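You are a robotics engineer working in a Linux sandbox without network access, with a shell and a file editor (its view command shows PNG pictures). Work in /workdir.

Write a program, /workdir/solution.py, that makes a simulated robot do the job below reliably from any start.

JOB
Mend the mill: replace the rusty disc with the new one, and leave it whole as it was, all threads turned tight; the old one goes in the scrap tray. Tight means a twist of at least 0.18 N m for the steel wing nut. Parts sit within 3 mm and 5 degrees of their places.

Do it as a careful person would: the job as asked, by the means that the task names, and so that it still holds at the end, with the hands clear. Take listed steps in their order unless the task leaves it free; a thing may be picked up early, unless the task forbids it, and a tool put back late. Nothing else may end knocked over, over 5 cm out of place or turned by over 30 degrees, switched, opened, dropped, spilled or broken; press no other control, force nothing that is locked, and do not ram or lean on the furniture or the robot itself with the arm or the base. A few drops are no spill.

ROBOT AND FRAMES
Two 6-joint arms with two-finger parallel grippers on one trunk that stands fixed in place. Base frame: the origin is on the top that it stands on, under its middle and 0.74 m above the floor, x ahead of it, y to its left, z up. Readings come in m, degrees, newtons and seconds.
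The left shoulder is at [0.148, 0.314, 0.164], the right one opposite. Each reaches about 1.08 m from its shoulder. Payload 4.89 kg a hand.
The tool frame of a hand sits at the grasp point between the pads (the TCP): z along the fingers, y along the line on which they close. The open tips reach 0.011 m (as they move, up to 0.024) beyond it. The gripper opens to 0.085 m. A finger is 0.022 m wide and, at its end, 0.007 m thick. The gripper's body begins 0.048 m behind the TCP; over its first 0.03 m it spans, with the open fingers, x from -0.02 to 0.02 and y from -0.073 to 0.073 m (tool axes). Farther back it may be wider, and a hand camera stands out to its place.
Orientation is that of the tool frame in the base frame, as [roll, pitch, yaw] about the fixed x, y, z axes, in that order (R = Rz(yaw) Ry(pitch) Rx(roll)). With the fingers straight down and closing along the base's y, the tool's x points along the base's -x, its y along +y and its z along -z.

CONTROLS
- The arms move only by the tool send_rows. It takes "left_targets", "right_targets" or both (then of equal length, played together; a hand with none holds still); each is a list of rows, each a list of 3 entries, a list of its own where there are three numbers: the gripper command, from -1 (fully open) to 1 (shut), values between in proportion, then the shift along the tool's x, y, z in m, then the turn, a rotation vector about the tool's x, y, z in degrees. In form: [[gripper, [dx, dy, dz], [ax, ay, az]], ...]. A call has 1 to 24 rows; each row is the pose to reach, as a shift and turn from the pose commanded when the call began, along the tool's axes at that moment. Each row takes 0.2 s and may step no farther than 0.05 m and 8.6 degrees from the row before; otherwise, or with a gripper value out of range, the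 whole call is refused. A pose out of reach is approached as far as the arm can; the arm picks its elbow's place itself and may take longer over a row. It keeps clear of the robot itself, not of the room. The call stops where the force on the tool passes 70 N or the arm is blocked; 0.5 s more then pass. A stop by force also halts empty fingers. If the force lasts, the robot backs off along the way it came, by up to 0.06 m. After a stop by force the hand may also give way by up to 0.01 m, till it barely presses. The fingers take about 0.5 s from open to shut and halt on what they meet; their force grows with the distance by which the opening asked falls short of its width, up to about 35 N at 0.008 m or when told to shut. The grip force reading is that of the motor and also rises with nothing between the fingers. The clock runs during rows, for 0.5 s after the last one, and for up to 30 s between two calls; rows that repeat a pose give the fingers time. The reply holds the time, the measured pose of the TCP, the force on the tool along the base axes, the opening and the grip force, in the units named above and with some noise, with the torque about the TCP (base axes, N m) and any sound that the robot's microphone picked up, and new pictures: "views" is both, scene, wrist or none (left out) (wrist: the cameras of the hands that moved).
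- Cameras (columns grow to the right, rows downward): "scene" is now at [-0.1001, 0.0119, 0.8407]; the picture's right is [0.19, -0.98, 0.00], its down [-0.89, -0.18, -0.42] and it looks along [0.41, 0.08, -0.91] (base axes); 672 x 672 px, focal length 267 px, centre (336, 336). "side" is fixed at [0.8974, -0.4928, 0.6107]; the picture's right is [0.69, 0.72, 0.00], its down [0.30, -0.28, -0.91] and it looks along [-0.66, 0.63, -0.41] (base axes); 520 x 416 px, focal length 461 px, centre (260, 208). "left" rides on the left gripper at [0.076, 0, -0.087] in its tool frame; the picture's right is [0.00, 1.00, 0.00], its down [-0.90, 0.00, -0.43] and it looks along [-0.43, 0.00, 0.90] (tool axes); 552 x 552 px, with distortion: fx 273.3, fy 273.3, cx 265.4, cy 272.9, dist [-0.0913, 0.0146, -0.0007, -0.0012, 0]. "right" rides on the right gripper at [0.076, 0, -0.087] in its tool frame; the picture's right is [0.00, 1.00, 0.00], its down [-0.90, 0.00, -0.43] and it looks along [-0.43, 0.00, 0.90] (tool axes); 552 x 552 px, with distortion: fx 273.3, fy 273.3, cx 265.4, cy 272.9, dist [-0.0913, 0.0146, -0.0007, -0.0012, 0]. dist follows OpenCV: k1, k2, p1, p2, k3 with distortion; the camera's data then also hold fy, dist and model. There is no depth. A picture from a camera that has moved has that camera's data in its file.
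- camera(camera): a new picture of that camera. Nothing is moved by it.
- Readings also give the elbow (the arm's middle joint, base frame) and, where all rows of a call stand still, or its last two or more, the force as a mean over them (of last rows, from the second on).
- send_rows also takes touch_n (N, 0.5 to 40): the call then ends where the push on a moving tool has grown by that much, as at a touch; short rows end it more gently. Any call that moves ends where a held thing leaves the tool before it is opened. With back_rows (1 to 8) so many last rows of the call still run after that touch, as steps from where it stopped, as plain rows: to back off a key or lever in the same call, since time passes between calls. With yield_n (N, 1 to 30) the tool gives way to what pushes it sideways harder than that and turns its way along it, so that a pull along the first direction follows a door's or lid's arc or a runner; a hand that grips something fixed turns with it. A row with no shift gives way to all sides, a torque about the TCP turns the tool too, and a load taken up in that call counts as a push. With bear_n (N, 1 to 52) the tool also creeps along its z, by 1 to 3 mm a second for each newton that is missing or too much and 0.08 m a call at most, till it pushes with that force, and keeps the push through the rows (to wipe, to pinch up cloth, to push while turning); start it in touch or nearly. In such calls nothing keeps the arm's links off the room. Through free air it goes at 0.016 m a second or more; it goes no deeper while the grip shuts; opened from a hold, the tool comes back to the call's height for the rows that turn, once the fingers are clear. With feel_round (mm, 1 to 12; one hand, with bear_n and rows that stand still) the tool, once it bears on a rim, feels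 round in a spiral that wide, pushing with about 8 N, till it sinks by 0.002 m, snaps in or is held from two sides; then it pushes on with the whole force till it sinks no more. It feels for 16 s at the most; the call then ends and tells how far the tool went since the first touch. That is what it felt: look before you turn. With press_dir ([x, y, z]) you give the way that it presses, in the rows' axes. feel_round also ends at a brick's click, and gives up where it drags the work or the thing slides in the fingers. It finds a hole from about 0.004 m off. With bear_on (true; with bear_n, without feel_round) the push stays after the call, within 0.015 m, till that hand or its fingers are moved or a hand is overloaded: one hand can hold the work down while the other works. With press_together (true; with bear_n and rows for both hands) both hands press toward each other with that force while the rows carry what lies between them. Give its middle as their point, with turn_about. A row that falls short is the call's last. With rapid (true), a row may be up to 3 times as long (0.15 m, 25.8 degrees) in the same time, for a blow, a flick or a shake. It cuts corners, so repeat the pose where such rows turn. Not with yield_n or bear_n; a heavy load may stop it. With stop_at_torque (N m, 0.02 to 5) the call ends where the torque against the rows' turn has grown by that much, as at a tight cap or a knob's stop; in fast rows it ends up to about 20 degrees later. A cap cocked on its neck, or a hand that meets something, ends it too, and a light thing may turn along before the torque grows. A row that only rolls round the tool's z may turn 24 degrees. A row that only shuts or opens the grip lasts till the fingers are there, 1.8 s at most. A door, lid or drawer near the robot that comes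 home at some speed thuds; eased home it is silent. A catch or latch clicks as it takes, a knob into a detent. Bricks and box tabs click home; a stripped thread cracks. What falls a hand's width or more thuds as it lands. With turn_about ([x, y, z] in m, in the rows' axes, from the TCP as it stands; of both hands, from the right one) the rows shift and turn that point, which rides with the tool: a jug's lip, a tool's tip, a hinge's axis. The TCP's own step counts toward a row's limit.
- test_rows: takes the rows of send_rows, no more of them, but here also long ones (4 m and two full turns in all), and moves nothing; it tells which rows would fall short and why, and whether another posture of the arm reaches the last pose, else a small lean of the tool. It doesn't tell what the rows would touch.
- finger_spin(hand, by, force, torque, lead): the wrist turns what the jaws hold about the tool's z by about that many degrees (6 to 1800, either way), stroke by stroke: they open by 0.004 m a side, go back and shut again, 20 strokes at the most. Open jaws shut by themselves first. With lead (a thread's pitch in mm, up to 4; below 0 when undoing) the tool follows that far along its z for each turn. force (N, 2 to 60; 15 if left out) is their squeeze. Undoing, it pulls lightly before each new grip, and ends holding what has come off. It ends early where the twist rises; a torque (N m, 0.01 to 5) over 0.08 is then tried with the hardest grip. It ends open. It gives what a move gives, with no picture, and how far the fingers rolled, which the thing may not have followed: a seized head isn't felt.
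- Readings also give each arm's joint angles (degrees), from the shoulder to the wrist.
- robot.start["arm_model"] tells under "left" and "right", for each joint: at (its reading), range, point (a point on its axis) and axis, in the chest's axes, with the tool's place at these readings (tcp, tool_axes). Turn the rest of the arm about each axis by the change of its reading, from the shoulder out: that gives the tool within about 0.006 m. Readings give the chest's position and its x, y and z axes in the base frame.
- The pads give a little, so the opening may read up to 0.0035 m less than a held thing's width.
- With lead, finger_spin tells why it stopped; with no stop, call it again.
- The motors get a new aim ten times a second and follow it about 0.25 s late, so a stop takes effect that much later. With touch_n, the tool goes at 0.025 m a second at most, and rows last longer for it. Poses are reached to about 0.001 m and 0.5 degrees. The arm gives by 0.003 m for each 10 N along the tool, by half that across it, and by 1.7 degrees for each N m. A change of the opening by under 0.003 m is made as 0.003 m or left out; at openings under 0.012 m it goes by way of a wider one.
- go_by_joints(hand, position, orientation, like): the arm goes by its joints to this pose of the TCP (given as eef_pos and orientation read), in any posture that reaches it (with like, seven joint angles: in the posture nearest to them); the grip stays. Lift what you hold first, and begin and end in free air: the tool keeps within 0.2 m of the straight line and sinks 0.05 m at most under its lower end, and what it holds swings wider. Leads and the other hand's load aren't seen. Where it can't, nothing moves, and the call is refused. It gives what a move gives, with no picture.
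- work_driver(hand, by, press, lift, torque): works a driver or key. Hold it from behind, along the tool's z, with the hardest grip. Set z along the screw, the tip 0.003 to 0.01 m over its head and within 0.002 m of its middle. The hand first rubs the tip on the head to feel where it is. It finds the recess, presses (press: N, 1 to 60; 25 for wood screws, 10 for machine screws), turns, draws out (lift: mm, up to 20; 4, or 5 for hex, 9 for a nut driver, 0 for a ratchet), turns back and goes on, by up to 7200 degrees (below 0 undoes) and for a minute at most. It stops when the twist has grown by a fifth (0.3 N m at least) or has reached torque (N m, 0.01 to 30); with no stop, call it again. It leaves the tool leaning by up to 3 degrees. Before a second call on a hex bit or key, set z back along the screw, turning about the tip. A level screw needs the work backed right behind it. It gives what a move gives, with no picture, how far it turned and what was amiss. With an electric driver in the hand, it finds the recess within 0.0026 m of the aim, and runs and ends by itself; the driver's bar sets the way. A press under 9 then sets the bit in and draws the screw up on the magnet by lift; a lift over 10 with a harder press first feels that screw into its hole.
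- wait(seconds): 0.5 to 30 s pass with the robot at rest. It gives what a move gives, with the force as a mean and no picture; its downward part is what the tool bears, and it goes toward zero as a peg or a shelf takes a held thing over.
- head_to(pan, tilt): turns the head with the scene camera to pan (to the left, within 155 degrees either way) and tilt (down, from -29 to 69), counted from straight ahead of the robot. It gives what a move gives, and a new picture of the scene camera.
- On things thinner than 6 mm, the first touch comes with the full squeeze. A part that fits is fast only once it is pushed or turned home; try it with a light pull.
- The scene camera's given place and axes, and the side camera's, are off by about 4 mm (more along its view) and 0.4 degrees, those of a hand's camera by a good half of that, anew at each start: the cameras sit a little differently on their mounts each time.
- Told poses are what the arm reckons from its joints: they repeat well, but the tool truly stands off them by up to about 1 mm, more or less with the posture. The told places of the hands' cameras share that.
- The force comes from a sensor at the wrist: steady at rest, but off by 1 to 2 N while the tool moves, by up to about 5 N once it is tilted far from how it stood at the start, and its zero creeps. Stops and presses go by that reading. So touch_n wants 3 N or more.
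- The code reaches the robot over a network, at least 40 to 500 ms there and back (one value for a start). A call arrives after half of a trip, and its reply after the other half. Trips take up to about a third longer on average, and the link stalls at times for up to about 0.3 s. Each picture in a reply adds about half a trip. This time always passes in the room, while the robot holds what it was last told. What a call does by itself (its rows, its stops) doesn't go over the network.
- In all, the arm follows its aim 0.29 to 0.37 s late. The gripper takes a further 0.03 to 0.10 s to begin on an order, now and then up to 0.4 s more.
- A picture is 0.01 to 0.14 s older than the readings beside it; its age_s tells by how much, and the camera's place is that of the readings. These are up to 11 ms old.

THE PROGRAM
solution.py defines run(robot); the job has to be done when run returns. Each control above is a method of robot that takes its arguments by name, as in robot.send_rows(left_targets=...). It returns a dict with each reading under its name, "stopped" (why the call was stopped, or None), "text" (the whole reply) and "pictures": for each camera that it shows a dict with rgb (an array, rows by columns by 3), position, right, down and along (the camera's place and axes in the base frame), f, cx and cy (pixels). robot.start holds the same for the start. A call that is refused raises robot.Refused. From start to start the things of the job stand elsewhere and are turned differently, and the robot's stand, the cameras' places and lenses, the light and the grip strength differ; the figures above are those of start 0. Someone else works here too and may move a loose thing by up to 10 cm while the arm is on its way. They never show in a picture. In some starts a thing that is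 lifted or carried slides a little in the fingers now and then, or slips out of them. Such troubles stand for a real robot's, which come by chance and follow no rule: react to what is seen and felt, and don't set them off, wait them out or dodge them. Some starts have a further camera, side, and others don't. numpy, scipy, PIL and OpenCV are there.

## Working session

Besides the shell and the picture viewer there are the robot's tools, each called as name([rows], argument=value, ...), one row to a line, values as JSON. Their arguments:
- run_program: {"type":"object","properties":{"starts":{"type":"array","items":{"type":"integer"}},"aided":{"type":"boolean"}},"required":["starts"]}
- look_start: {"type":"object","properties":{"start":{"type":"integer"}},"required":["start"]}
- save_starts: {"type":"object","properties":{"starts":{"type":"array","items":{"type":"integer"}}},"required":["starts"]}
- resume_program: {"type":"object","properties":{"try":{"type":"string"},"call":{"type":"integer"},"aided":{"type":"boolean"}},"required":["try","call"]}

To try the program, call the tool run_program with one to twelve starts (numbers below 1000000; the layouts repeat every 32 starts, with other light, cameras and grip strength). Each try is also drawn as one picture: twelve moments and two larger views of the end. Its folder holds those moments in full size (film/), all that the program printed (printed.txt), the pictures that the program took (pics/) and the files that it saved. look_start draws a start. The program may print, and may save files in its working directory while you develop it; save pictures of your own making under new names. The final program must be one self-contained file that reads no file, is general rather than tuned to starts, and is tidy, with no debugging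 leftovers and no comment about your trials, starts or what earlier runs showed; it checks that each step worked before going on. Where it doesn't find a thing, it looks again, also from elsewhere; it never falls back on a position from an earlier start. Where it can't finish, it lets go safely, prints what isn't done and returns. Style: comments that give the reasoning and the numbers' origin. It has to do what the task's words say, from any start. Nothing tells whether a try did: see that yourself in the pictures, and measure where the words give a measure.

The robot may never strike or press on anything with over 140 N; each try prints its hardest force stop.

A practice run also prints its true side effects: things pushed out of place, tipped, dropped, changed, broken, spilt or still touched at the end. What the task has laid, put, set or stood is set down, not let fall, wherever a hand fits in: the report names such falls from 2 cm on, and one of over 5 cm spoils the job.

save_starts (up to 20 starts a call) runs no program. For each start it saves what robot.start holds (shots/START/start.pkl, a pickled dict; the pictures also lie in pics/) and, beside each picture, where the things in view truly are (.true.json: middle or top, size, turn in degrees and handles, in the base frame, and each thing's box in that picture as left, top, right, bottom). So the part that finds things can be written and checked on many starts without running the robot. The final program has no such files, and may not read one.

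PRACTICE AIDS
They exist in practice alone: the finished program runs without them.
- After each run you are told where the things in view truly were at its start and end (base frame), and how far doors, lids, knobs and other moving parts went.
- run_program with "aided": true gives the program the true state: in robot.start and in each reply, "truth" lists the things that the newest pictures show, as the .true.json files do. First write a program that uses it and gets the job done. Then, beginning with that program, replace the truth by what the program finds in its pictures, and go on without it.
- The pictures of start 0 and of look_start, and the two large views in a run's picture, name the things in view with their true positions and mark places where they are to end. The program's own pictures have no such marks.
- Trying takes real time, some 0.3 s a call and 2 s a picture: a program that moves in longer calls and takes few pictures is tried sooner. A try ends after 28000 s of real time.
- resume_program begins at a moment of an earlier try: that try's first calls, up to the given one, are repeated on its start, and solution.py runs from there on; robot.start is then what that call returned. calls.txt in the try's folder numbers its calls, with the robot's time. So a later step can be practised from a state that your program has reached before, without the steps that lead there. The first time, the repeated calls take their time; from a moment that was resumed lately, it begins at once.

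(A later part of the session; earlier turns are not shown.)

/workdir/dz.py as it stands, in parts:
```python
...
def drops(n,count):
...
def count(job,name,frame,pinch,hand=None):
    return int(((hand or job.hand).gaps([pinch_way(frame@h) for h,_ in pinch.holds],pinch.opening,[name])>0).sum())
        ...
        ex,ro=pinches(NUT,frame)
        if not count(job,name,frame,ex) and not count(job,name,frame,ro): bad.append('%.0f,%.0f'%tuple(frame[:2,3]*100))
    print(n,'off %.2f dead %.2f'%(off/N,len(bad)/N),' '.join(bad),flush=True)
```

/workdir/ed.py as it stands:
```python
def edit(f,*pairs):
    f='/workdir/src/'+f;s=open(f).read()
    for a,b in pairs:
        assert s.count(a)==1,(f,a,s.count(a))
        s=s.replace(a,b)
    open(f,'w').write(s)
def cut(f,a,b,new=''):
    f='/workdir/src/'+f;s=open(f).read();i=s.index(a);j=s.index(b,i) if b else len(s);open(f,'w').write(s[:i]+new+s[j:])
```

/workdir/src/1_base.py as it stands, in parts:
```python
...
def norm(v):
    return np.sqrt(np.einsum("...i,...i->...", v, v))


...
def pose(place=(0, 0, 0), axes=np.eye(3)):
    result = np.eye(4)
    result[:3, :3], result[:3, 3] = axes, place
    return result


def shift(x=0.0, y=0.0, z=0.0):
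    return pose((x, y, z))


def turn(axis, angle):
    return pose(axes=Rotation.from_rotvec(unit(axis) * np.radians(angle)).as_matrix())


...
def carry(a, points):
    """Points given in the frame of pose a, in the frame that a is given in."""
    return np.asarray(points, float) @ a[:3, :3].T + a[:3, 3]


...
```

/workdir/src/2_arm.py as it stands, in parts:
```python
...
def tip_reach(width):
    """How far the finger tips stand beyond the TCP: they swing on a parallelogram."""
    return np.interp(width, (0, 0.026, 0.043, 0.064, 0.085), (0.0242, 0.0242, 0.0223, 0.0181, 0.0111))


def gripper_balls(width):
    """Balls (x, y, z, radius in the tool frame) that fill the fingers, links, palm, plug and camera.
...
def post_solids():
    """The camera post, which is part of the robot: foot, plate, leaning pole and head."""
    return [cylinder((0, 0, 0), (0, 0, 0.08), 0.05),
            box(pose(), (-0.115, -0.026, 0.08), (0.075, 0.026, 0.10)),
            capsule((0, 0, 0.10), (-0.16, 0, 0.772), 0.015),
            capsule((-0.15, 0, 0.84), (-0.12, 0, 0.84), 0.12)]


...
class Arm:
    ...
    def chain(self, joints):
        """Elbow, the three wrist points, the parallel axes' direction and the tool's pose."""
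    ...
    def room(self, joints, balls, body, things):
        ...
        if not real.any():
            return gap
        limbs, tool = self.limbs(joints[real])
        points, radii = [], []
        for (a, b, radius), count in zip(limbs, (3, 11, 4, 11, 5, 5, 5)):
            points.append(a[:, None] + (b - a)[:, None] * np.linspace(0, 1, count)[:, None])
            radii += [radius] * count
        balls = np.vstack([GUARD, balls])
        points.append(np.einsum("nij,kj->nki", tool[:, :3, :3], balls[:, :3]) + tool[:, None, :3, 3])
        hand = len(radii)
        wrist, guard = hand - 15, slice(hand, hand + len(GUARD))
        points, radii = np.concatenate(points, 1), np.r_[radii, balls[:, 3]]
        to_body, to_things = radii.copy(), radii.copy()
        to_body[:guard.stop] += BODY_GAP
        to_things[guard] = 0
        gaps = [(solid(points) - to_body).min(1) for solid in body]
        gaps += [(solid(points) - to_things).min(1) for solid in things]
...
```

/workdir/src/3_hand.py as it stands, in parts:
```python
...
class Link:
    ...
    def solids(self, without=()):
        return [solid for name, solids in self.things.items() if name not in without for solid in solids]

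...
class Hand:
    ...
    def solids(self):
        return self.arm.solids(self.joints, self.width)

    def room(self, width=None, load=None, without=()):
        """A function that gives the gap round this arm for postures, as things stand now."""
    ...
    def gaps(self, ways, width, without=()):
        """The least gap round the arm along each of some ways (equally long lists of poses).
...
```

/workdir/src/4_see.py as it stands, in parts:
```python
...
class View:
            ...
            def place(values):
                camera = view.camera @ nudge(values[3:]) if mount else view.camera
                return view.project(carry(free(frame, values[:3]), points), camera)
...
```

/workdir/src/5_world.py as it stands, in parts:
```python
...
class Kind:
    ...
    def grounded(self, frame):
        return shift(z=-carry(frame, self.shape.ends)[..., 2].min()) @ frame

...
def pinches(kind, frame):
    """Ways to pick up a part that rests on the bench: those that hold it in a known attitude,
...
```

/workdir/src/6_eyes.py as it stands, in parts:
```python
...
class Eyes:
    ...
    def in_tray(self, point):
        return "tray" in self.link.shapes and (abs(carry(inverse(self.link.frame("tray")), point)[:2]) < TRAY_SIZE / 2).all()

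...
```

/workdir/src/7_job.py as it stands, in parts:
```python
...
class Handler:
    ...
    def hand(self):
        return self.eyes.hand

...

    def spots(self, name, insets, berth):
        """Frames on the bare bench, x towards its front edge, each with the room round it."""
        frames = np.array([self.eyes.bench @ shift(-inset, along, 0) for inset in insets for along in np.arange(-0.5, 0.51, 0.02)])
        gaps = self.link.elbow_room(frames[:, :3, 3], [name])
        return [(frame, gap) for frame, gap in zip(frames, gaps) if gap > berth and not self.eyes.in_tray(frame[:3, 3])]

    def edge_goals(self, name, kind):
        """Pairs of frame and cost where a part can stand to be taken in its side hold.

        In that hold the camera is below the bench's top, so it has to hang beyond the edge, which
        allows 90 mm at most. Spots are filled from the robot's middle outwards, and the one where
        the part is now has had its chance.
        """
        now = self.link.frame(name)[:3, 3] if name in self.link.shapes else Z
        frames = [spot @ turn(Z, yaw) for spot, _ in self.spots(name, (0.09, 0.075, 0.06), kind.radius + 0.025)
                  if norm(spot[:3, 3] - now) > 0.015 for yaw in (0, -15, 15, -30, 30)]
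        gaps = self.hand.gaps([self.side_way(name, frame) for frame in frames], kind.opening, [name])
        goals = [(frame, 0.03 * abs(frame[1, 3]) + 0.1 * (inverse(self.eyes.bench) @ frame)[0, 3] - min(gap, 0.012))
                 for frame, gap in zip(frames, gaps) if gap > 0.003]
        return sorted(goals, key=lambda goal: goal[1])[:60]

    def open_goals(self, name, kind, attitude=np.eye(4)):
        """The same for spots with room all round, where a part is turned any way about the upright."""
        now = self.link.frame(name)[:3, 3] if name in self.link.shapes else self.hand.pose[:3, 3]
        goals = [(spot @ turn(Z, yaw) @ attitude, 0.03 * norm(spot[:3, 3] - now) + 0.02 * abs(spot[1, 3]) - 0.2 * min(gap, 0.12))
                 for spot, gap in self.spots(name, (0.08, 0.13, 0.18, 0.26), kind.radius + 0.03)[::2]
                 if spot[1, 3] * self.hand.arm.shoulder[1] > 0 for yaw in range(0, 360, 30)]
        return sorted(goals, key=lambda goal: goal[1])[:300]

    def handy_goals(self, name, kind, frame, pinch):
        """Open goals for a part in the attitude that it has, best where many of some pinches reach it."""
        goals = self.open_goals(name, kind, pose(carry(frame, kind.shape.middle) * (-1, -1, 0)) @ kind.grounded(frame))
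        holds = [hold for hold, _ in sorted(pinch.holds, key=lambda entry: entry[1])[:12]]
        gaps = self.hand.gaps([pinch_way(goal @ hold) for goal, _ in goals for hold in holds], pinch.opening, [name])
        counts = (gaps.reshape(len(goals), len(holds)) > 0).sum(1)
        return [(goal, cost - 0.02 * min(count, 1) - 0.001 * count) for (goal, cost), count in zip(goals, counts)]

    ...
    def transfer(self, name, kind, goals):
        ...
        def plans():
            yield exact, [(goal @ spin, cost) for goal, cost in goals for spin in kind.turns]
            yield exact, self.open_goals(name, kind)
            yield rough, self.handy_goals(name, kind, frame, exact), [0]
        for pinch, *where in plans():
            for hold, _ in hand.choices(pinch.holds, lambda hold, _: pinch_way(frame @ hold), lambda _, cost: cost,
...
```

```bash
cd /workdir && cat > dz3.py <<'E'
from dz import *
def parked(hand,link):
    Q=np.array([[s,l,30,120,125,90] for s in range(-180,181,15) for l in (0,-15)],float)
    ok=hand.arm.room(Q,gripper_balls(.085),post_solids(),link.solids())>.01;Q=Q[ok]
    return Q[np.argmax(hand.arm.chain(Q)[1]@WORLD['job'].eyes.bench[:3,0])]
ATT=np.array([turn(Z,h)@turn(Y,180+t)@turn(Z,r) for h in range(0,360,15) for t in range(10,86,7) for r in range(0,360,20)])
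def touches(p,w):
    C=np.array([(x,y,tip_reach(w)) for x in(-.011,.011) for y in(-w/2-.0065,w/2+.0065)]);L=np.einsum('nij,kj->nki',ATT[:,:3,:3],C)
    low=L[np.arange(len(L)),L[...,2].argmin(1)];T=ATT.copy();T[:,:3,3]=p-low;return T
def cnt(hand,p,w,name):
    T=touches(p,w);g=hand.gaps(np.stack([T,T@shift(z=-.04)],1),w,[name]);return int((g>0.001).sum())
for n in map(int,sys.argv[2:]):
    R=[]
    for job,name,frame,c in drops(n,int(sys.argv[1])):
        link=job.link;W=job.hand;H=W.other;mm=link.robot;ex,ro=pinches(NUT,frame)
        if link.over_bench(frame[:3,3])>0 or count(job,name,frame,ex) or count(job,name,frame,ro): continue
        p=carry(frame,NUT.shape.middle)*(1,1,0)+.008*Z;a=cnt(W,p,0,name);b=cnt(W,p,.085,name);qW=W.joints
        put(mm,{W.name:parked(W,link)});link.latest=mm.d;h=cnt(H,p,0,name);hf=cnt(H,p,.085,name);put(mm,{W.name:qW})
        R.append((a,b,h,hf));print('%.0f,%.0f'%tuple(frame[:2,3]*100),*R[-1],end='; ')
    R=np.array(R)>1;print('\n==',n,len(R),'shut, open, helper shut, open',R.sum(0),'worker',R[:,:2].any(1).sum(),'any',R.any(1).sum(),flush=True)
E
(timeout 560 python3 dz3.py 200 1 3 19 > /tmp/a.txt 2>&1 & timeout 560 python3 dz3.py 200 2 17 > /tmp/b.txt 2>&1; wait); cat /tmp/a.txt /tmp/b.txt
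```

```text
2,-6 13 14 208 101; 11,3 14 4 0 0; 14,-8 164 99 425 191; 9,2 5 3 0 0; 10,-0 0 0 4 0; 10,-0 0 0 14 0; 12,2 16 6 0 0; 11,3 16 6 0 0; 12,-3 1 0 51 4; 20,-7 193 157 349 251; 7,-5 2 5 72 22; 14,-1 0 0 13 1; -0,-9 156 248 219 192; 
== 1 13 shut, open, helper shut, open [9 9 9 6] worker 9 any 13
0,13 17 11 31 36; 5,5 0 0 0 0; 8,16 5 8 6 0; 12,8 27 0 36 1; 9,10 3 0 3 4; 9,6 8 1 5 2; 4,-7 65 58 311 180; 14,5 82 25 127 30; 0,-35 0 0 101 38; 5,-33 0 0 272 160; 11,9 10 0 12 0; 6,5 4 1 0 0; 5,6 1 0 0 0; 9,15 45 20 7 1; 9,6 10 0 10 1; 8,7 5 0 2 0; 9,6 6 0 4 2; 3,6 13 2 2 4; 6,5 1 1 0 0; 12,6 33 0 39 0; 
== 3 20 shut, open, helper shut, open [15  6 16  9] worker 15 any 17
12,2 20 1 57 7; 2,-6 46 23 201 99; 11,10 42 21 6 2; 11,3 2 0 14 1; 8,3 0 0 3 0; 10,7 0 0 0 0; 1,-8 142 121 511 281; -2,16 459 439 748 859; 3,-6 91 72 430 207; 10,5 0 0 1 0; 10,11 0 2 0 0; 9,5 0 0 0 0; 5,10 15 4 6 14; 11,7 0 0 0 0; 4,-7 65 37 248 151; 10,6 0 0 0 0; 12,-0 39 15 129 32; 8,7 0 0 0 0; 6,3 0 0 0 0; -2,13 486 324 901 728; 3,11 69 67 51 34; 10,5 0 0 0 1; 17,17 26 4 0 8; 
== 19 23 shut, open, helper shut, open [13 12 13 12] worker 14 any 15
13,-5 0 0 0 0; 1,-19 419 409 656 459; 5,-5 0 0 0 0; 4,-6 1 0 63 11; 9,-4 0 0 0 0; 8,-10 23 17 53 9; -1,-6 40 28 83 45; 0,-18 438 408 419 402; 2,-5 5 3 36 10; 4,-7 2 11 10 9; 7,-6 1 2 34 4; 3,-17 175 141 285 222; 8,-6 0 0 0 0; -0,-34 4 2 33 11; 
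== 2 14 shut, open, helper shut, open [ 8  9 10 10] worker 9 any 10
9,-4 0 0 3 1; 6,-8 22 19 170 57; 8,3 0 0 9 11; 8,-2 0 0 0 0; 6,3 0 0 3 18; 7,-5 0 0 9 0; 9,-0 0 0 5 0; 14,-2 5 5 14 1; 3,-7 7 7 172 56; 8,-5 0 0 24 6; 9,0 0 2 7 0; 10,-8 5 7 82 21; 7,-8 6 14 82 26; 5,-2 0 0 0 0; 12,-3 0 0 2 0; 11,1 23 12 25 5; 6,-3 0 0 3 0; 2,-7 3 16 49 36; 10,-5 0 0 26 2; 4,-6 0 0 7 1; 14,-1 6 5 18 4; 6,2 0 0 1 1; 6,-1 0 0 1 0; 8,-3 0 0 0 0; 7,-3 0 0 0 0; 6,-4 0 0 1 0; 13,-12 88 45 249 100; 12,-8 23 8 112 35; 10,-2 0 0 0 0; 5,-7 0 4 33 18; 12,6 287 79 269 327; 8,11 171 126 190 229; 5,3 1 2 0 25; 9,3 4 7 22 8; 10,-3 0 0 5 0; 3,-9 74 85 302 113; 9,1 8 9 28 8; 
== 17 37 shut, open, helper shut, open [15 18 28 20] worker 18 any 29
```

```bash
cd /workdir && python3 - <<'E'
from ed import *
edit('7_job.py',('''        return [(goal, cost - 0.02 * min(count, 1) - 0.001 * count) for (goal, cost), count in zip(goals, counts)]''',
'''        return [(goal, cost - 0.001 * count) for (goal, cost), count in zip(goals, counts) if count > 1]'''),
('''    def handy_goals(self, name, kind, frame, pinch):
        """Open goals for a part in the attitude that it has, best where many of some pinches reach it."""
        goals = self.open_goals(name, kind, pose(carry(frame, kind.shape.middle) * (-1, -1, 0)) @ kind.grounded(frame))
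''','''    def handy(self, name, goals, pinch):
        """Those of some goals where the part could be taken by several of some pinches."""
'''),
('''            yield rough, self.handy_goals(name, kind, frame, exact), [0]
''','''            shifted = self.open_goals(name, kind, pose(carry(frame, kind.shape.middle) * (-1, -1, 0)) @ kind.grounded(frame))
            yield rough, self.handy(name, shifted, exact), [0]
            yield rough, shifted, [0]
'''),
('''        now = self.link.frame(name)[:3, 3] if name in self.link.shapes else Z
        frames = [spot @ turn(Z, yaw) for spot, _ in self.spots(name, (0.09, 0.075, 0.06), kind.radius + 0.025)
                  if norm(spot[:3, 3] - now) > 0.015 for yaw in (0, -15, 15, -30, 30)]
''','''        frames = [spot @ turn(Z, yaw) for spot, _ in self.spots(name, (0.09, 0.075, 0.06), kind.radius + 0.025)
                  for yaw in (0, -15, 15, -30, 30)]
'''),
('''        allows 90 mm at most. Spots are filled from the robot's middle outwards, and the one where
        the part is now has had its chance.
''','''        allows 90 mm at most. Spots are filled from the robot's middle outwards.
'''),
('''        """Frames on the bare bench, x towards its front edge, each with the room round it."""
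''','''        """Frames on the bare bench, x towards its front edge, each with the room round it.

        The one where the part is now has had its chance.
        """
'''),
('''        return [(frame, gap) for frame, gap in zip(frames, gaps) if gap > berth and not self.eyes.in_tray(frame[:3, 3])]
''','''        return [(frame, gap) for frame, gap in zip(frames, gaps)
                if gap > berth and not self.eyes.in_tray(frame[:3, 3]) and norm(frame[:3, 3] - self.place(name)) > 0.018]
'''),
('''        now = self.link.frame(name)[:3, 3] if name in self.link.shapes else self.hand.pose[:3, 3]
        goals = [(spot @ turn(Z, yaw) @ attitude, 0.03 * norm(spot[:3, 3] - now) + 0.02 * abs(spot[1, 3]) - 0.2 * min(gap, 0.12))
                 for spot, gap in self.spots(name, (0.08, 0.13, 0.18, 0.26), kind.radius + 0.03)[::2]
                 if spot[1, 3] * self.hand.arm.shoulder[1] > 0 for yaw in range(0, 360, 30)]
        return sorted(goals, key=lambda goal: goal[1])[:300]
''','''        spots = [(spot, 0.03 * norm(spot[:3, 3] - self.place(name)) + 0.02 * abs(spot[1, 3]) - 0.2 * min(gap, 0.12))
                 for spot, gap in self.spots(name, (0.08, 0.14, 0.2, 0.26, 0.32), kind.radius + 0.03)[::2]]
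        return [(spot @ turn(Z, yaw) @ attitude, cost)
                for spot, cost in sorted(spots, key=lambda spot: spot[1])[:30] for yaw in range(0, 360, 30)]
'''),
('''    def spots(self''','''    def place(self, name):
        return (self.link.frame(name) if name in self.link.shapes else self.hand.pose)[:3, 3]

    def spots(self'''))
E
(timeout 560 python3 rc.py 3 nl 24 > /tmp/a.txt 2>&1 & timeout 560 python3 rc.py 2 nl 24 > /tmp/b.txt 2>&1; wait); cat /tmp/a.txt /tmp/b.txt | cut -c1-130
```

```text
-0.05 0.07 up-0.5 ok ['25/g'] [',30|4'] cpu9
0.05 -0.07 up0.0 ok ['45/-', '65/g'] [',0|8', ',0|9'] cpu6
-0.03 -0.21 up-0.5 ok ['15/-', '65/g'] [',0|8', ',10|5'] cpu4
0.04 -0.09 up-0.5 ok ['45/-', '35/g'] [',0|8', ',20|4'] cpu9
0.05 -0.13 up-0.5 ok ['15/-', '65/g'] [',0|8', ',10|5'] cpu5
0.11 -0.19 up0.0 ok ['65/g'] [',0|9'] cpu3
0.01 0.20 up-0.5 ok ['15/-', '65/g'] [',0|8', ',10|5'] cpu5
/workdir/rc.py:9: RuntimeWarning: invalid value encountered in arccos
  def pu(s,name,kind,frame,hold,*a): P.append('%d/%s'%(np.degrees(np.arccos(-(frame@hold)[2,2]))+.5,'g' if a[1] else '-'));return 
Traceback (most recent call last):
  File "/workdir/rc.py", line 15, in <module>
    try: job.ready(name,kind);r='ok'
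         ~~~~~~~~~^^^^^^^^^^^
  File "<string>", line 1534, in ready
  File "<string>", line 1521, in transfer
  File "/workdir/rc.py", line 9, in pu
    def pu(s,name,kind,frame,hold,*a): P.append('%d/%s'%(np.degrees(np.arccos(-(frame@hold)[2,2]))+.5,'g' if a[1] else '-'));retur
                                                ~~~~~~~^~~~~~~~~~~~~~~~~~~~~~~~~~~~~~~~~~~~~~~~~~~~~~~~~~~~~~~~~~~~~~~~~~~~
ValueError: cannot convert float NaN to integer
0.09 -0.21 up0.0 ok ['45/-', '65/g'] [',0|8', ',0|9'] cpu8
-0.06 0.05 up-0.5 ok ['55/g'] [',20|7'] cpu6
0.11 -0.11 up-0.5 ok ['45/g'] [',20|3'] cpu8
0.05 -0.17 up-0.5 ok ['45/-', '65/g'] [',0|8', ',10|5'] cpu8
0.04 -0.15 up0.0 ok ['45/-', '65/g'] [',0|8', ',0|9'] cpu3
0.12 -0.02 up0.0 FAIL the first nut lies out of the fingers' r [] [] cpu1
0.07 -0.30 up0.0 ok ['65/g'] [',0|9'] cpu2
0.02 -0.32 up0.0 ok ['45/-', '65/g'] [',0|8', ',0|9'] cpu9
0.06 -0.19 up0.0 ok ['30/-', '15/g'] [',0|8', ',20|5'] cpu10
-0.04 0.09 up-0.5 ok ['30/-', '25/g'] [',0|8', ',30|4'] cpu12
0.17 -0.18 up0.0 FAIL the first nut lies out of the fingers' r [] [] cpu1
0.11 -0.03 up0.0 FAIL the first nut lies out of the fingers' r [] [] cpu1
0.07 -0.13 up0.0 ok ['45/-', '55/g'] [',0|8', ',0|7'] cpu14
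0.05 -0.30 up0.0 ok ['65/g'] [',0|9'] cpu2
0.10 -0.26 up0.0 ok ['65/g'] [',0|9'] cpu5
0.07 0.08 up0.0 FAIL the first nut lies out of the fingers' r [] [] cpu1
-0.05 0.18 up0.0 ok ['25/g'] [',10|5'] cpu5
0.05 -0.30 up0.0 ok ['60/-', '30/-', '15/g'] [',0|7', ',0|8', ',20|5'] cpu16
0.16 -0.02 up0.0 FAIL the first nut lies out of the fingers' r [] [] cpu1
0.09 -0.23 up0.0 ok ['45/-', '65/g'] [',0|8', ',0|9'] cpu7
0.04 0.09 up0.0 ok ['15/-', '25/g'] [',0|8', ',10|5'] cpu6
-0.04 0.19 up-0.5 ok ['15/g', '30/-', '15/-'] [',30|3', ',0|9', ',0|13'] cpu19
0.05 -0.07 up0.0 FAIL the first nut lies out of the fingers' r [] [] cpu1
0.07 -0.32 up0.0 FAIL the first nut lies out of the fingers' r [] [] cpu1
0.7083333333333334
```

```bash
cd /workdir && ls && wc -l src/*.py && cat build.sh
```

```text
__pycache__
build.sh
cy.py
dz.py
dz2.py
dz3.py
e1.py
e10.py
e11.py
e12.py
e13.py
e14.py
e15.py
e2.py
e3.py
e4.py
e5.py
e6.py
e7.py
e8.py
e9.py
ed.py
h.py
kin.py
last.sh
lg.sh
lib0.py
m.py
mock.py
mont.py
nutdata.py
old
pics
pk.py
rc.py
rmap.py
runs
sh.py
sh2.py
shots
solution.py
src
start0
t.py
t_fit.py
t_fit2.py
t_fit3.py
t_kin.py
t_pawl.py
t_pawl2.py
t_plan.py
t_why.py
tab.py
v
v0.py
v1.py
v10.py
v11.py
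v12.py
v13.py
v14.py
v15.py
v16.py
v17.py
v18.py
v19.py
v2.py
v3.py
v4.py
v5.py
v6.py
v7.py
v8.py
v9.py
vis.py
x_blk.py
x_drop.py
x_gap.py
x_log.py
x_mock.py
x_probe.py
x_run.py
x_truth.py
  116 src/1_base.py
  297 src/2_arm.py
  223 src/3_hand.py
  228 src/4_see.py
  204 src/5_world.py
  287 src/6_eyes.py
  555 src/7_job.py
 1910 total
#!/bin/bash
# build.sh [extra files]: concatenates the modules into solution.py
cd /workdir; cat "$@" > solution.py; python3 -m py_compile solution.py && wc -l solution.py
```

```bash
cd /workdir && cat src/1_base.py src/2_arm.py
```

```text
from collections import namedtuple
from contextlib import suppress
from functools import partial, reduce
from itertools import chain, product

import cv2
import numpy as np
from scipy import ndimage
from scipy.spatial import ConvexHull
from scipy.spatial.transform import Rotation

# Lengths are in metres and angles in degrees; a pose is a 4 x 4 matrix.
MM = 0.001
X, Y, Z = np.eye(3)


class Trouble(Exception):
    """A step went wrong; the text says how. A new look and a new try may mend it."""


class NoRoom(Trouble):
    """No pose or way keeps clear of everything. Nothing has moved."""


class Slip(Trouble):
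    """What was held has left the fingers."""


# ---------------------------------------------------------------- geometry

def norm(v):
    return np.sqrt(np.einsum("...i,...i->...", v, v))


def unit(v):
    v = np.asarray(v, float)
    return v / np.maximum(norm(v), 1e-12)[..., None]


def pose(place=(0, 0, 0), axes=np.eye(3)):
    result = np.eye(4)
    result[:3, :3], result[:3, 3] = axes, place
    return result


def shift(x=0.0, y=0.0, z=0.0):
    return pose((x, y, z))


def turn(axis, angle):
    return pose(axes=Rotation.from_rotvec(unit(axis) * np.radians(angle)).as_matrix())


def aimed(place, z, x):
    """The pose whose z is given and whose x is as near as can be to the one given."""
    z = unit(z)
    x = unit(x - z * np.dot(x, z))
    return pose(place, np.column_stack([x, np.cross(z, x), z]))


def inverse(a):
    return np.linalg.inv(a)


def carry(a, points):
    """Points given in the frame of pose a, in the frame that a is given in."""
    return np.asarray(points, float) @ a[:3, :3].T + a[:3, 3]


def twist(a):
    """The rotation vector of a pose, or of each of many."""
    return np.degrees(Rotation.from_matrix(a[..., :3, :3]).as_rotvec())


def straight(a, b, step, angle=8.0):
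    """Evenly spaced poses on the straight way from a (left out) to b."""
    move, spin = b[:3, 3] - a[:3, 3], twist(inverse(a) @ b)
    count = int(max(1, np.ceil(norm(move) / step), np.ceil(norm(spin) / angle)))
    return [pose(move * t) @ a @ turn(spin, norm(spin) * t) for t in np.arange(1, count + 1) / count]


# A solid is a function that gives the signed distance of points from it.

def capsule(a, b, radius):
    a, way = np.asarray(a, float), np.subtract(b, a)

    def distance(points):
        off = points - a
        part = np.clip(off @ way / max(way @ way, 1e-12), 0, 1)
        return norm(off - part[..., None] * way) - radius
    return distance


def outside(*beyond):
    """Distance from a body, given how far points lie beyond each of its square-set faces."""
    return np.sqrt(sum(np.maximum(b, 0) ** 2 for b in beyond)) + np.minimum(reduce(np.maximum, beyond), 0)


def cylinder(a, b, radius):
    middle, axis, half = np.add(a, b) / 2, unit(np.subtract(b, a)), norm(np.subtract(b, a)) / 2

    def distance(points):
        off = points - middle
        along = off @ axis
        return outside(np.abs(along) - half, norm(off - along[..., None] * axis) - radius)
    return distance


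def box(frame, low, high):
    back, middle, half = inverse(frame), np.add(low, high) / 2, np.subtract(high, low) / 2

    def distance(points):
        return outside(*np.moveaxis(np.abs(carry(back, points) - middle) - half, -1, 0))
    return distance


# ---------------------------------------------------------------- the robot's shape

FULL_WIDTH = 0.085
# The hand camera in the tool frame (data sheet): x is the picture's right, z the view.
CAMERA = aimed((0.076, 0, -0.087), (-0.43, 0, 0.903), Y)
# The controller refuses poses that bring the arm near the rest of the robot or near its own
# limbs; by the post it treats the gripper like a rod 0.1 m thick (all probed with test_rows).
BODY_GAP, OWN_GAP = 0.005, 0.025
GUARD = np.array([(0, 0, z, 0.049) for z in (-0.06, -0.085, -0.11)])


def tip_reach(width):
    """How far the finger tips stand beyond the TCP: they swing on a parallelogram."""
    return np.interp(width, (0, 0.026, 0.043, 0.064, 0.085), (0.0242, 0.0242, 0.0223, 0.0181, 0.0111))


def gripper_balls(width):
    """Balls (x, y, z, radius in the tool frame) that fill the fingers, links, palm, plug and camera.

    The outline is that of the data sheet, refined with side views of one hand from the other.
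    """
    half, tip = width / 2 / MM, tip_reach(width) / MM
    joint, knee = np.array([half + 19, tip - 52]), np.array([53 + half * 0.24, -62 - half * 0.4])
    balls = [(0, 0, -68, 20), (0, 0, -95, 24), (0, 0, -122, 38), (0, 0, -145, 38), (58, 0, -113, 14), (-36, 0, -99, 16)]
    for side in (-1, 1):
        balls += [(83, side * 6, -101, 19), (0, side * 26, -80, 20), *((-46, side * 8, z, 10) for z in (-93, -112))]
        for x in (-1, 1):
            balls += [(x * 7, side * (half + 3.5), tip - 4, 4.5)]
            balls += [(x * 4.5, side * (half + 6.5), tip - back, 7) for back in (13, 24, 35)]
            balls += [(x * 8, side * y, z, 12) for y, z in (joint, (joint + knee) / 2, knee, (50, -88))]
    return np.array(balls) * MM


def post_solids():
    """The camera post, which is part of the robot: foot, plate, leaning pole and head."""
    return [cylinder((0, 0, 0), (0, 0, 0.08), 0.05),
            box(pose(), (-0.115, -0.026, 0.08), (0.075, 0.026, 0.10)),
            capsule((0, 0, 0.10), (-0.16, 0, 0.772), 0.015),
            capsule((-0.15, 0, 0.84), (-0.12, 0, 0.84), 0.12)]


def beads(a, b, radius):
    """A row of balls that stands in for a capsule."""
    return np.linspace([*a, radius], [*b, radius], int(2 + 2 * norm(np.subtract(b, a)) / radius))


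def post_balls():
    """The post as it hides things from a camera."""
    return np.vstack([beads((0, 0, 0.01), (0, 0, 0.05), 0.055), beads((0, 0, 0.10), (-0.16, 0, 0.772), 0.021),
                      *(beads((-0.11, y, 0.09), (0.064, y, 0.09), 0.016) for y in (-0.015, 0.015))])


class Arm:
    """Kinematics of one arm, for many postures at once.

    Both are the same six-joint arm with three parallel axes, the left one mirrored. Only
    the posture of the start is used (arm ahead, elbow up, wrist not flipped), so that every
    way can be sent as plain rows.
    """

    def __init__(self, start, name):
        model = start["arm_model"][name]
        real = [0, 1, 3, 4, 5, 6]                      # the third entry is no joint
        at = np.array(model["point"])[real] + start["chest position"]
        across = np.array(model["axis"][1])
        self.mirror = np.array([1.0, -np.sign(at[0, 1]), 1.0])
        self.shoulder = at[0]
        self.upper, self.fore = (norm(v - across * (v @ across)) for v in (at[2] - at[1], at[3] - at[2]))
        self.aside = abs((at[4] - at[0]) @ across)
        self.wrist = norm(at[5] - at[4]) / np.sqrt(2)  # the last point lies as far along the tool
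        self.tool = norm(np.add(model["tcp"], start["chest position"]) - at[5]) + self.wrist
        self.limits = np.array(model["range"])[real] + [2, -2]
        self.limits[4] = 14, 166                       # away from the wrist's dead points
        self.limits[2] = 15, 157.5                     # the elbow neither stretched nor folded shut

    def chain(self, joints):
        """Elbow, the three wrist points, the parallel axes' direction and the tool's pose."""
        q = np.radians(np.atleast_2d(joints)).T[..., None]
        ahead, across = np.cos(q[0]) * X + np.sin(q[0]) * Y, np.cos(q[0]) * Y - np.sin(q[0]) * X

        def leaning(angle):
            return np.sin(angle) * ahead + np.cos(angle) * Z
        link = leaning(q[1] + q[2] - q[3] + np.pi / 2)
        z = np.cos(q[4]) * across + np.sin(q[4]) * leaning(q[1] + q[2] - q[3] + np.pi)
        x = -np.cos(q[5]) * link - np.sin(q[5]) * np.cross(z, link)
        elbow = self.upper * leaning(q[1])
        first = elbow + self.fore * leaning(q[1] + q[2])
        second = first + self.aside * across
        third = second + self.wrist * link
        points = [self.shoulder + p * self.mirror for p in (elbow, first, second, third, third + self.tool * z)]
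        x, z = x * self.mirror, z * self.mirror
        tool = np.tile(np.eye(4), (len(x), 1, 1))
        tool[:, :3] = np.stack([x, np.cross(z, x), z, points[4]], -1)
        return points[:4], across * self.mirror, tool

    def tools(self, joints):
        return self.chain(joints)[2]

    def solve(self, poses):
        """Joint angles for tool poses; NaN where there are none within the limits."""
        poses = np.asarray(poses).reshape(-1, 4, 4)
        x, z = poses[:, :3, 0] * self.mirror, poses[:, :3, 2] * self.mirror
        third = (poses[:, :3, 3] - self.shoulder) * self.mirror - self.tool * z
        with np.errstate(invalid="ignore", divide="ignore"):
            q0 = np.arctan2(third[:, 1], third[:, 0]) - np.arcsin(self.aside / norm(third[:, :2]))
            ahead = np.column_stack([np.cos(q0), np.sin(q0), 0 * q0])
            across = np.cross(Z, ahead)
            link = unit(np.cross(z, across))
            second = third - self.wrist * link
            out, up = (second * ahead).sum(1), second[:, 2]
            q2 = np.arccos((out ** 2 + up ** 2 - self.upper ** 2 - self.fore ** 2) / (2 * self.upper * self.fore))
            q1 = np.arctan2(out, up) - np.arctan2(self.fore * np.sin(q2), self.upper + self.fore * np.cos(q2))
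            q3 = q1 + q2 + np.pi / 2 - np.arctan2((link * ahead).sum(1), link[:, 2])
            q4 = np.arccos((z * across).sum(1))
            q5 = np.arctan2(-(x * np.cross(z, link)).sum(1), -(x * link).sum(1))
            middle = self.limits.mean(1)
            joints = (np.degrees(np.column_stack([q0, q1, q2, q3, q4, q5])) - middle + 180) % 360 - 180 + middle
            joints[~((joints >= self.limits[:, 0]) & (joints <= self.limits[:, 1])).all(1)] = np.nan
        return joints

    def limbs(self, joints):
        """Capsules (end, end, radius) round the arm's housings and tubes, shoulder first."""
        (elbow, first, second, third), across, tool = self.chain(joints)
        link, z = unit(third - second), tool[:, :3, 2]
        return [(self.shoulder + 0.04 * across, self.shoulder + 0.155 * across, 0.063),
                (self.shoulder + 0.138 * across, elbow + 0.138 * across, 0.052),
                (elbow + 0.01 * across, elbow + 0.155 * across, 0.063),
                (elbow + 0.007 * across, first + 0.007 * across, 0.042),
                (first - 0.015 * across, second, 0.042),
                (second - 0.02 * link, third, 0.042),
                (third - 0.02 * z, third + 0.085 * z, 0.041)], tool

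    def foot(self):
        return capsule(self.shoulder * (1, 1, 0), self.shoulder + 0.01 * Z, 0.07)

    def solids(self, joints, width):
        """The whole arm as an obstacle for the other one."""
        limbs, tool = self.limbs(joints)
        hand = [(carry(tool[0], (0, -0.045, -0.07)), carry(tool[0], (0, 0.045, -0.07)), 0.04),
                (carry(tool[0], (0, 0, -0.13)), carry(tool[0], (0.083, 0, -0.101)), 0.035),
                (carry(tool[0], (0, -width / 2, 0)), carry(tool[0], (0, width / 2, 0)), 0.03)]
        return [self.foot()] + [capsule(a[0], b[0], r) for a, b, r in limbs] + [capsule(*c) for c in hand]

    def balls(self, joints, width):
        """The whole arm as it hides things from a camera; that camera's own case is left out."""
        limbs, tool = self.limbs(joints)
        hand = gripper_balls(width)
        hand = hand[hand[:, 0] < 0.05]
        return np.vstack([beads(self.shoulder * (1, 1, 0), self.shoulder + 0.04 * Z, 0.08),
                          *(beads(a[0], b[0], radius + 0.006) for a, b, radius in limbs),
                          np.column_stack([carry(tool[0], hand[:, :3]), hand[:, 3] + 0.002])])

    def room(self, joints, balls, body, things):
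        """The least gap round the arm in each posture; -1 for postures that don't exist.

        balls ride on the tool, body holds the solids of the rest of the robot and things
        those of the room.
        """
        joints = np.atleast_2d(joints)
        gap, real = np.full(len(joints), -1.0), ~np.isnan(joints[:, 0])
        if not real.any():
            return gap
        limbs, tool = self.limbs(joints[real])
        points, radii = [], []
        for (a, b, radius), count in zip(limbs, (3, 11, 4, 11, 5, 5, 5)):
            points.append(a[:, None] + (b - a)[:, None] * np.linspace(0, 1, count)[:, None])
            radii += [radius] * count
        balls = np.vstack([GUARD, balls])
        points.append(np.einsum("nij,kj->nki", tool[:, :3, :3], balls[:, :3]) + tool[:, None, :3, 3])
        hand = len(radii)
        wrist, guard = hand - 15, slice(hand, hand + len(GUARD))
        points, radii = np.concatenate(points, 1), np.r_[radii, balls[:, 3]]
        to_body, to_things = radii.copy(), radii.copy()
        to_body[:guard.stop] += BODY_GAP
        to_things[guard] = 0
        gaps = [(solid(points) - to_body).min(1) for solid in body]
        gaps += [(solid(points) - to_things).min(1) for solid in things]
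        # Against its own limbs: wrist and hand can meet foot and upper arm, the hand the forearm too.
        own = [(self.foot()(points[:, wrist:]) - to_things[wrist:]).min(1)]
        for (a, b, radius), begin in zip(limbs, (wrist, wrist, hand, hand)):
            off, way = points[:, begin:] - a[:, None], (b - a)[:, None]
            part = np.clip((off * way).sum(2) / (way * way).sum(2), 0, 1)
            own.append((norm(off - part[..., None] * way) - to_things[begin:]).min(1) - radius)
        gaps.append(3 * (np.min(own, 0) - OWN_GAP))    # OWN_GAP is a berth already: little more is wanted
        gap[real] = np.min(gaps, 0)
        return gap


# How far (m) the hand can move for a degree of each joint, roughly: for spacing the checks.
SWEEP = np.radians([0.6, 0.7, 0.55, 0.3, 0.26, 0.1])


def between(a, b, step=0.012):
    """Postures from a (left out) to b."""
    count = int(max(1, np.ceil(norm((b - a) * SWEEP) / step)))
    return a + (b - a) * (np.arange(1, count + 1) / count)[:, None]


def through(corners):
    return np.vstack([corners[:1]] + [between(a, b) for a, b in zip(corners, corners[1:])])


def grow_trees(start, goal, blocked, limits, random):
    """Some free way: two trees of straight joint moves are grown towards each other."""
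    def grow(tree, towards):
        index = int(np.argmin(norm((np.array([joints for joints, _ in tree]) - towards) * SWEEP)))
        way = between(tree[index][0], towards)
        bad = blocked(way)
        reach = int(np.argmax(bad)) - 2 if bad.any() else len(way)
        if reach > 0:
            tree.append((way[reach - 1], index))
        return reach > 0, not bad.any()

    def branch(tree):
        way, index = [], len(tree) - 1
        while index is not None:
            joints, index = tree[index]
            way.append(joints)
        return way

    trees = [(start, None)], [(goal, None)]
    for count in range(300):
        one, other = trees[count % 2], trees[1 - count % 2]
        sample = start + (goal - start) * random.random() + random.normal(size=6) * (10 + count / 6)
        if grow(one, np.clip(sample, *limits.T))[0] and grow(other, one[-1][0])[1]:
            return through(branch(trees[0])[::-1] + branch(trees[1])[1:])
    return None


def plan(arm, start, goal, room, seed=0, toll=None):
    """A list of postures from start to goal that keeps clear, or None.

    First tried are ways that rise at both ends and pass the pole on the arm's own side, then a
    search; at last the corners are cut. With a toll (a weight for each place of the TCP) the way
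    is also bent towards where that is low. A wide berth is preferred, but near the ends no more
    is asked than the ends themselves have.
    """
    ends = np.array([start, goal])
    at_ends, random = room(ends) - 0.002, np.random.default_rng(seed)

    def blocked(way):
        near = at_ends + 0.15 * np.maximum(norm((way[:, None] - ends) * SWEEP) - 0.04, 0)
        return room(way) < np.minimum(berth, near.min(1))

    def length(way, weighted=False):
        steps = norm(np.diff(way, axis=0) * SWEEP)
        if weighted:
            places = arm.tools(way)[:, :3, 3]
            steps = (steps / 2 + norm(np.diff(places, axis=0))) * toll((places[1:] + places[:-1]) / 2)
        return steps.sum()

    def leave(tool, height, aside):
        """Postures that take the tool up, before the pole, and over to the arm's own side of it."""
        side, poses = np.sign(arm.shoulder[1]), [shift(z=max(height - tool[2, 3], 0.01)) @ tool]
        if aside and side * tool[1, 3] < 0.05:
            poses.append(shift(x=max(0.1 - tool[0, 3], 0)) @ poses[-1])
            poses.append(shift(y=side * 0.08 - tool[1, 3]) @ poses[-1])
        if aside and side * tool[1, 3] < aside:
            poses.append(shift(y=side * aside - poses[-1][1, 3]) @ poses[-1])
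        return [joints for joints in arm.solve(poses) if not np.isnan(joints[0])]

    def improved(way, rounds, bend):
        for _ in range(rounds):
            i, j = np.sort(random.choice(len(way), 2, replace=False))
            corners = way[[i, j]]
            if bend and random.random() < 0.8:
                middle = arm.tools((way[(i + j) // 2] + corners.mean(0)) / 2)[0]
                middle = arm.solve(pose((random.normal(size=3) - Z) * 0.12 * length(corners)) @ middle)[0]
                corners = corners if np.isnan(middle[0]) else np.insert(corners, 1, middle, 0)
            cut = through(corners)
            if length(cut, bend) < 0.98 * length(way[i:j + 1], bend) and not blocked(cut).any():
                way = np.vstack([way[:i], cut, way[j + 1:]])
        return way

    ups, downs = ([leave(tool, *how) for how in product((0.12, 0.2, 0.28, 0.36, 0.45), (0, 0.14, 0.24))]
                  for tool in arm.tools(ends))
    pairs = [*zip(ups, downs), *product(ups, [downs[0], []]), *product([ups[0], []], downs)] if toll else zip(ups, downs)
    plain = [through(ends)] + [through([start, *up, *down[::-1], goal]) for up, down in pairs]
    if toll:
        plain.sort(key=lambda way: length(way[::4], True))
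    found = []
    for berth, search in ((0.03, seed), (0.018, seed), (0.018, True), (0.008, seed), (0.008, True))[bool(toll):]:
        if search:
            way = grow_trees(start, goal, blocked, arm.limits, random)
        else:
            way = next((way for way in plain if not any(blocked(way[::step]).any() for step in (6, 1))), None)
        if way is None:
            continue
        way = improved(way, 60 * (length(way) > 1.01 * length(ends)), False)
        found.append((way, berth))
        if length(way) < 1.6 * length(ends) + 0.6:
            break
    if not found:
        return None
    way, berth = min(found, key=lambda entry: length(entry[0]) - 10 * entry[1])
    return improved(way, 200, True) if toll else way
```

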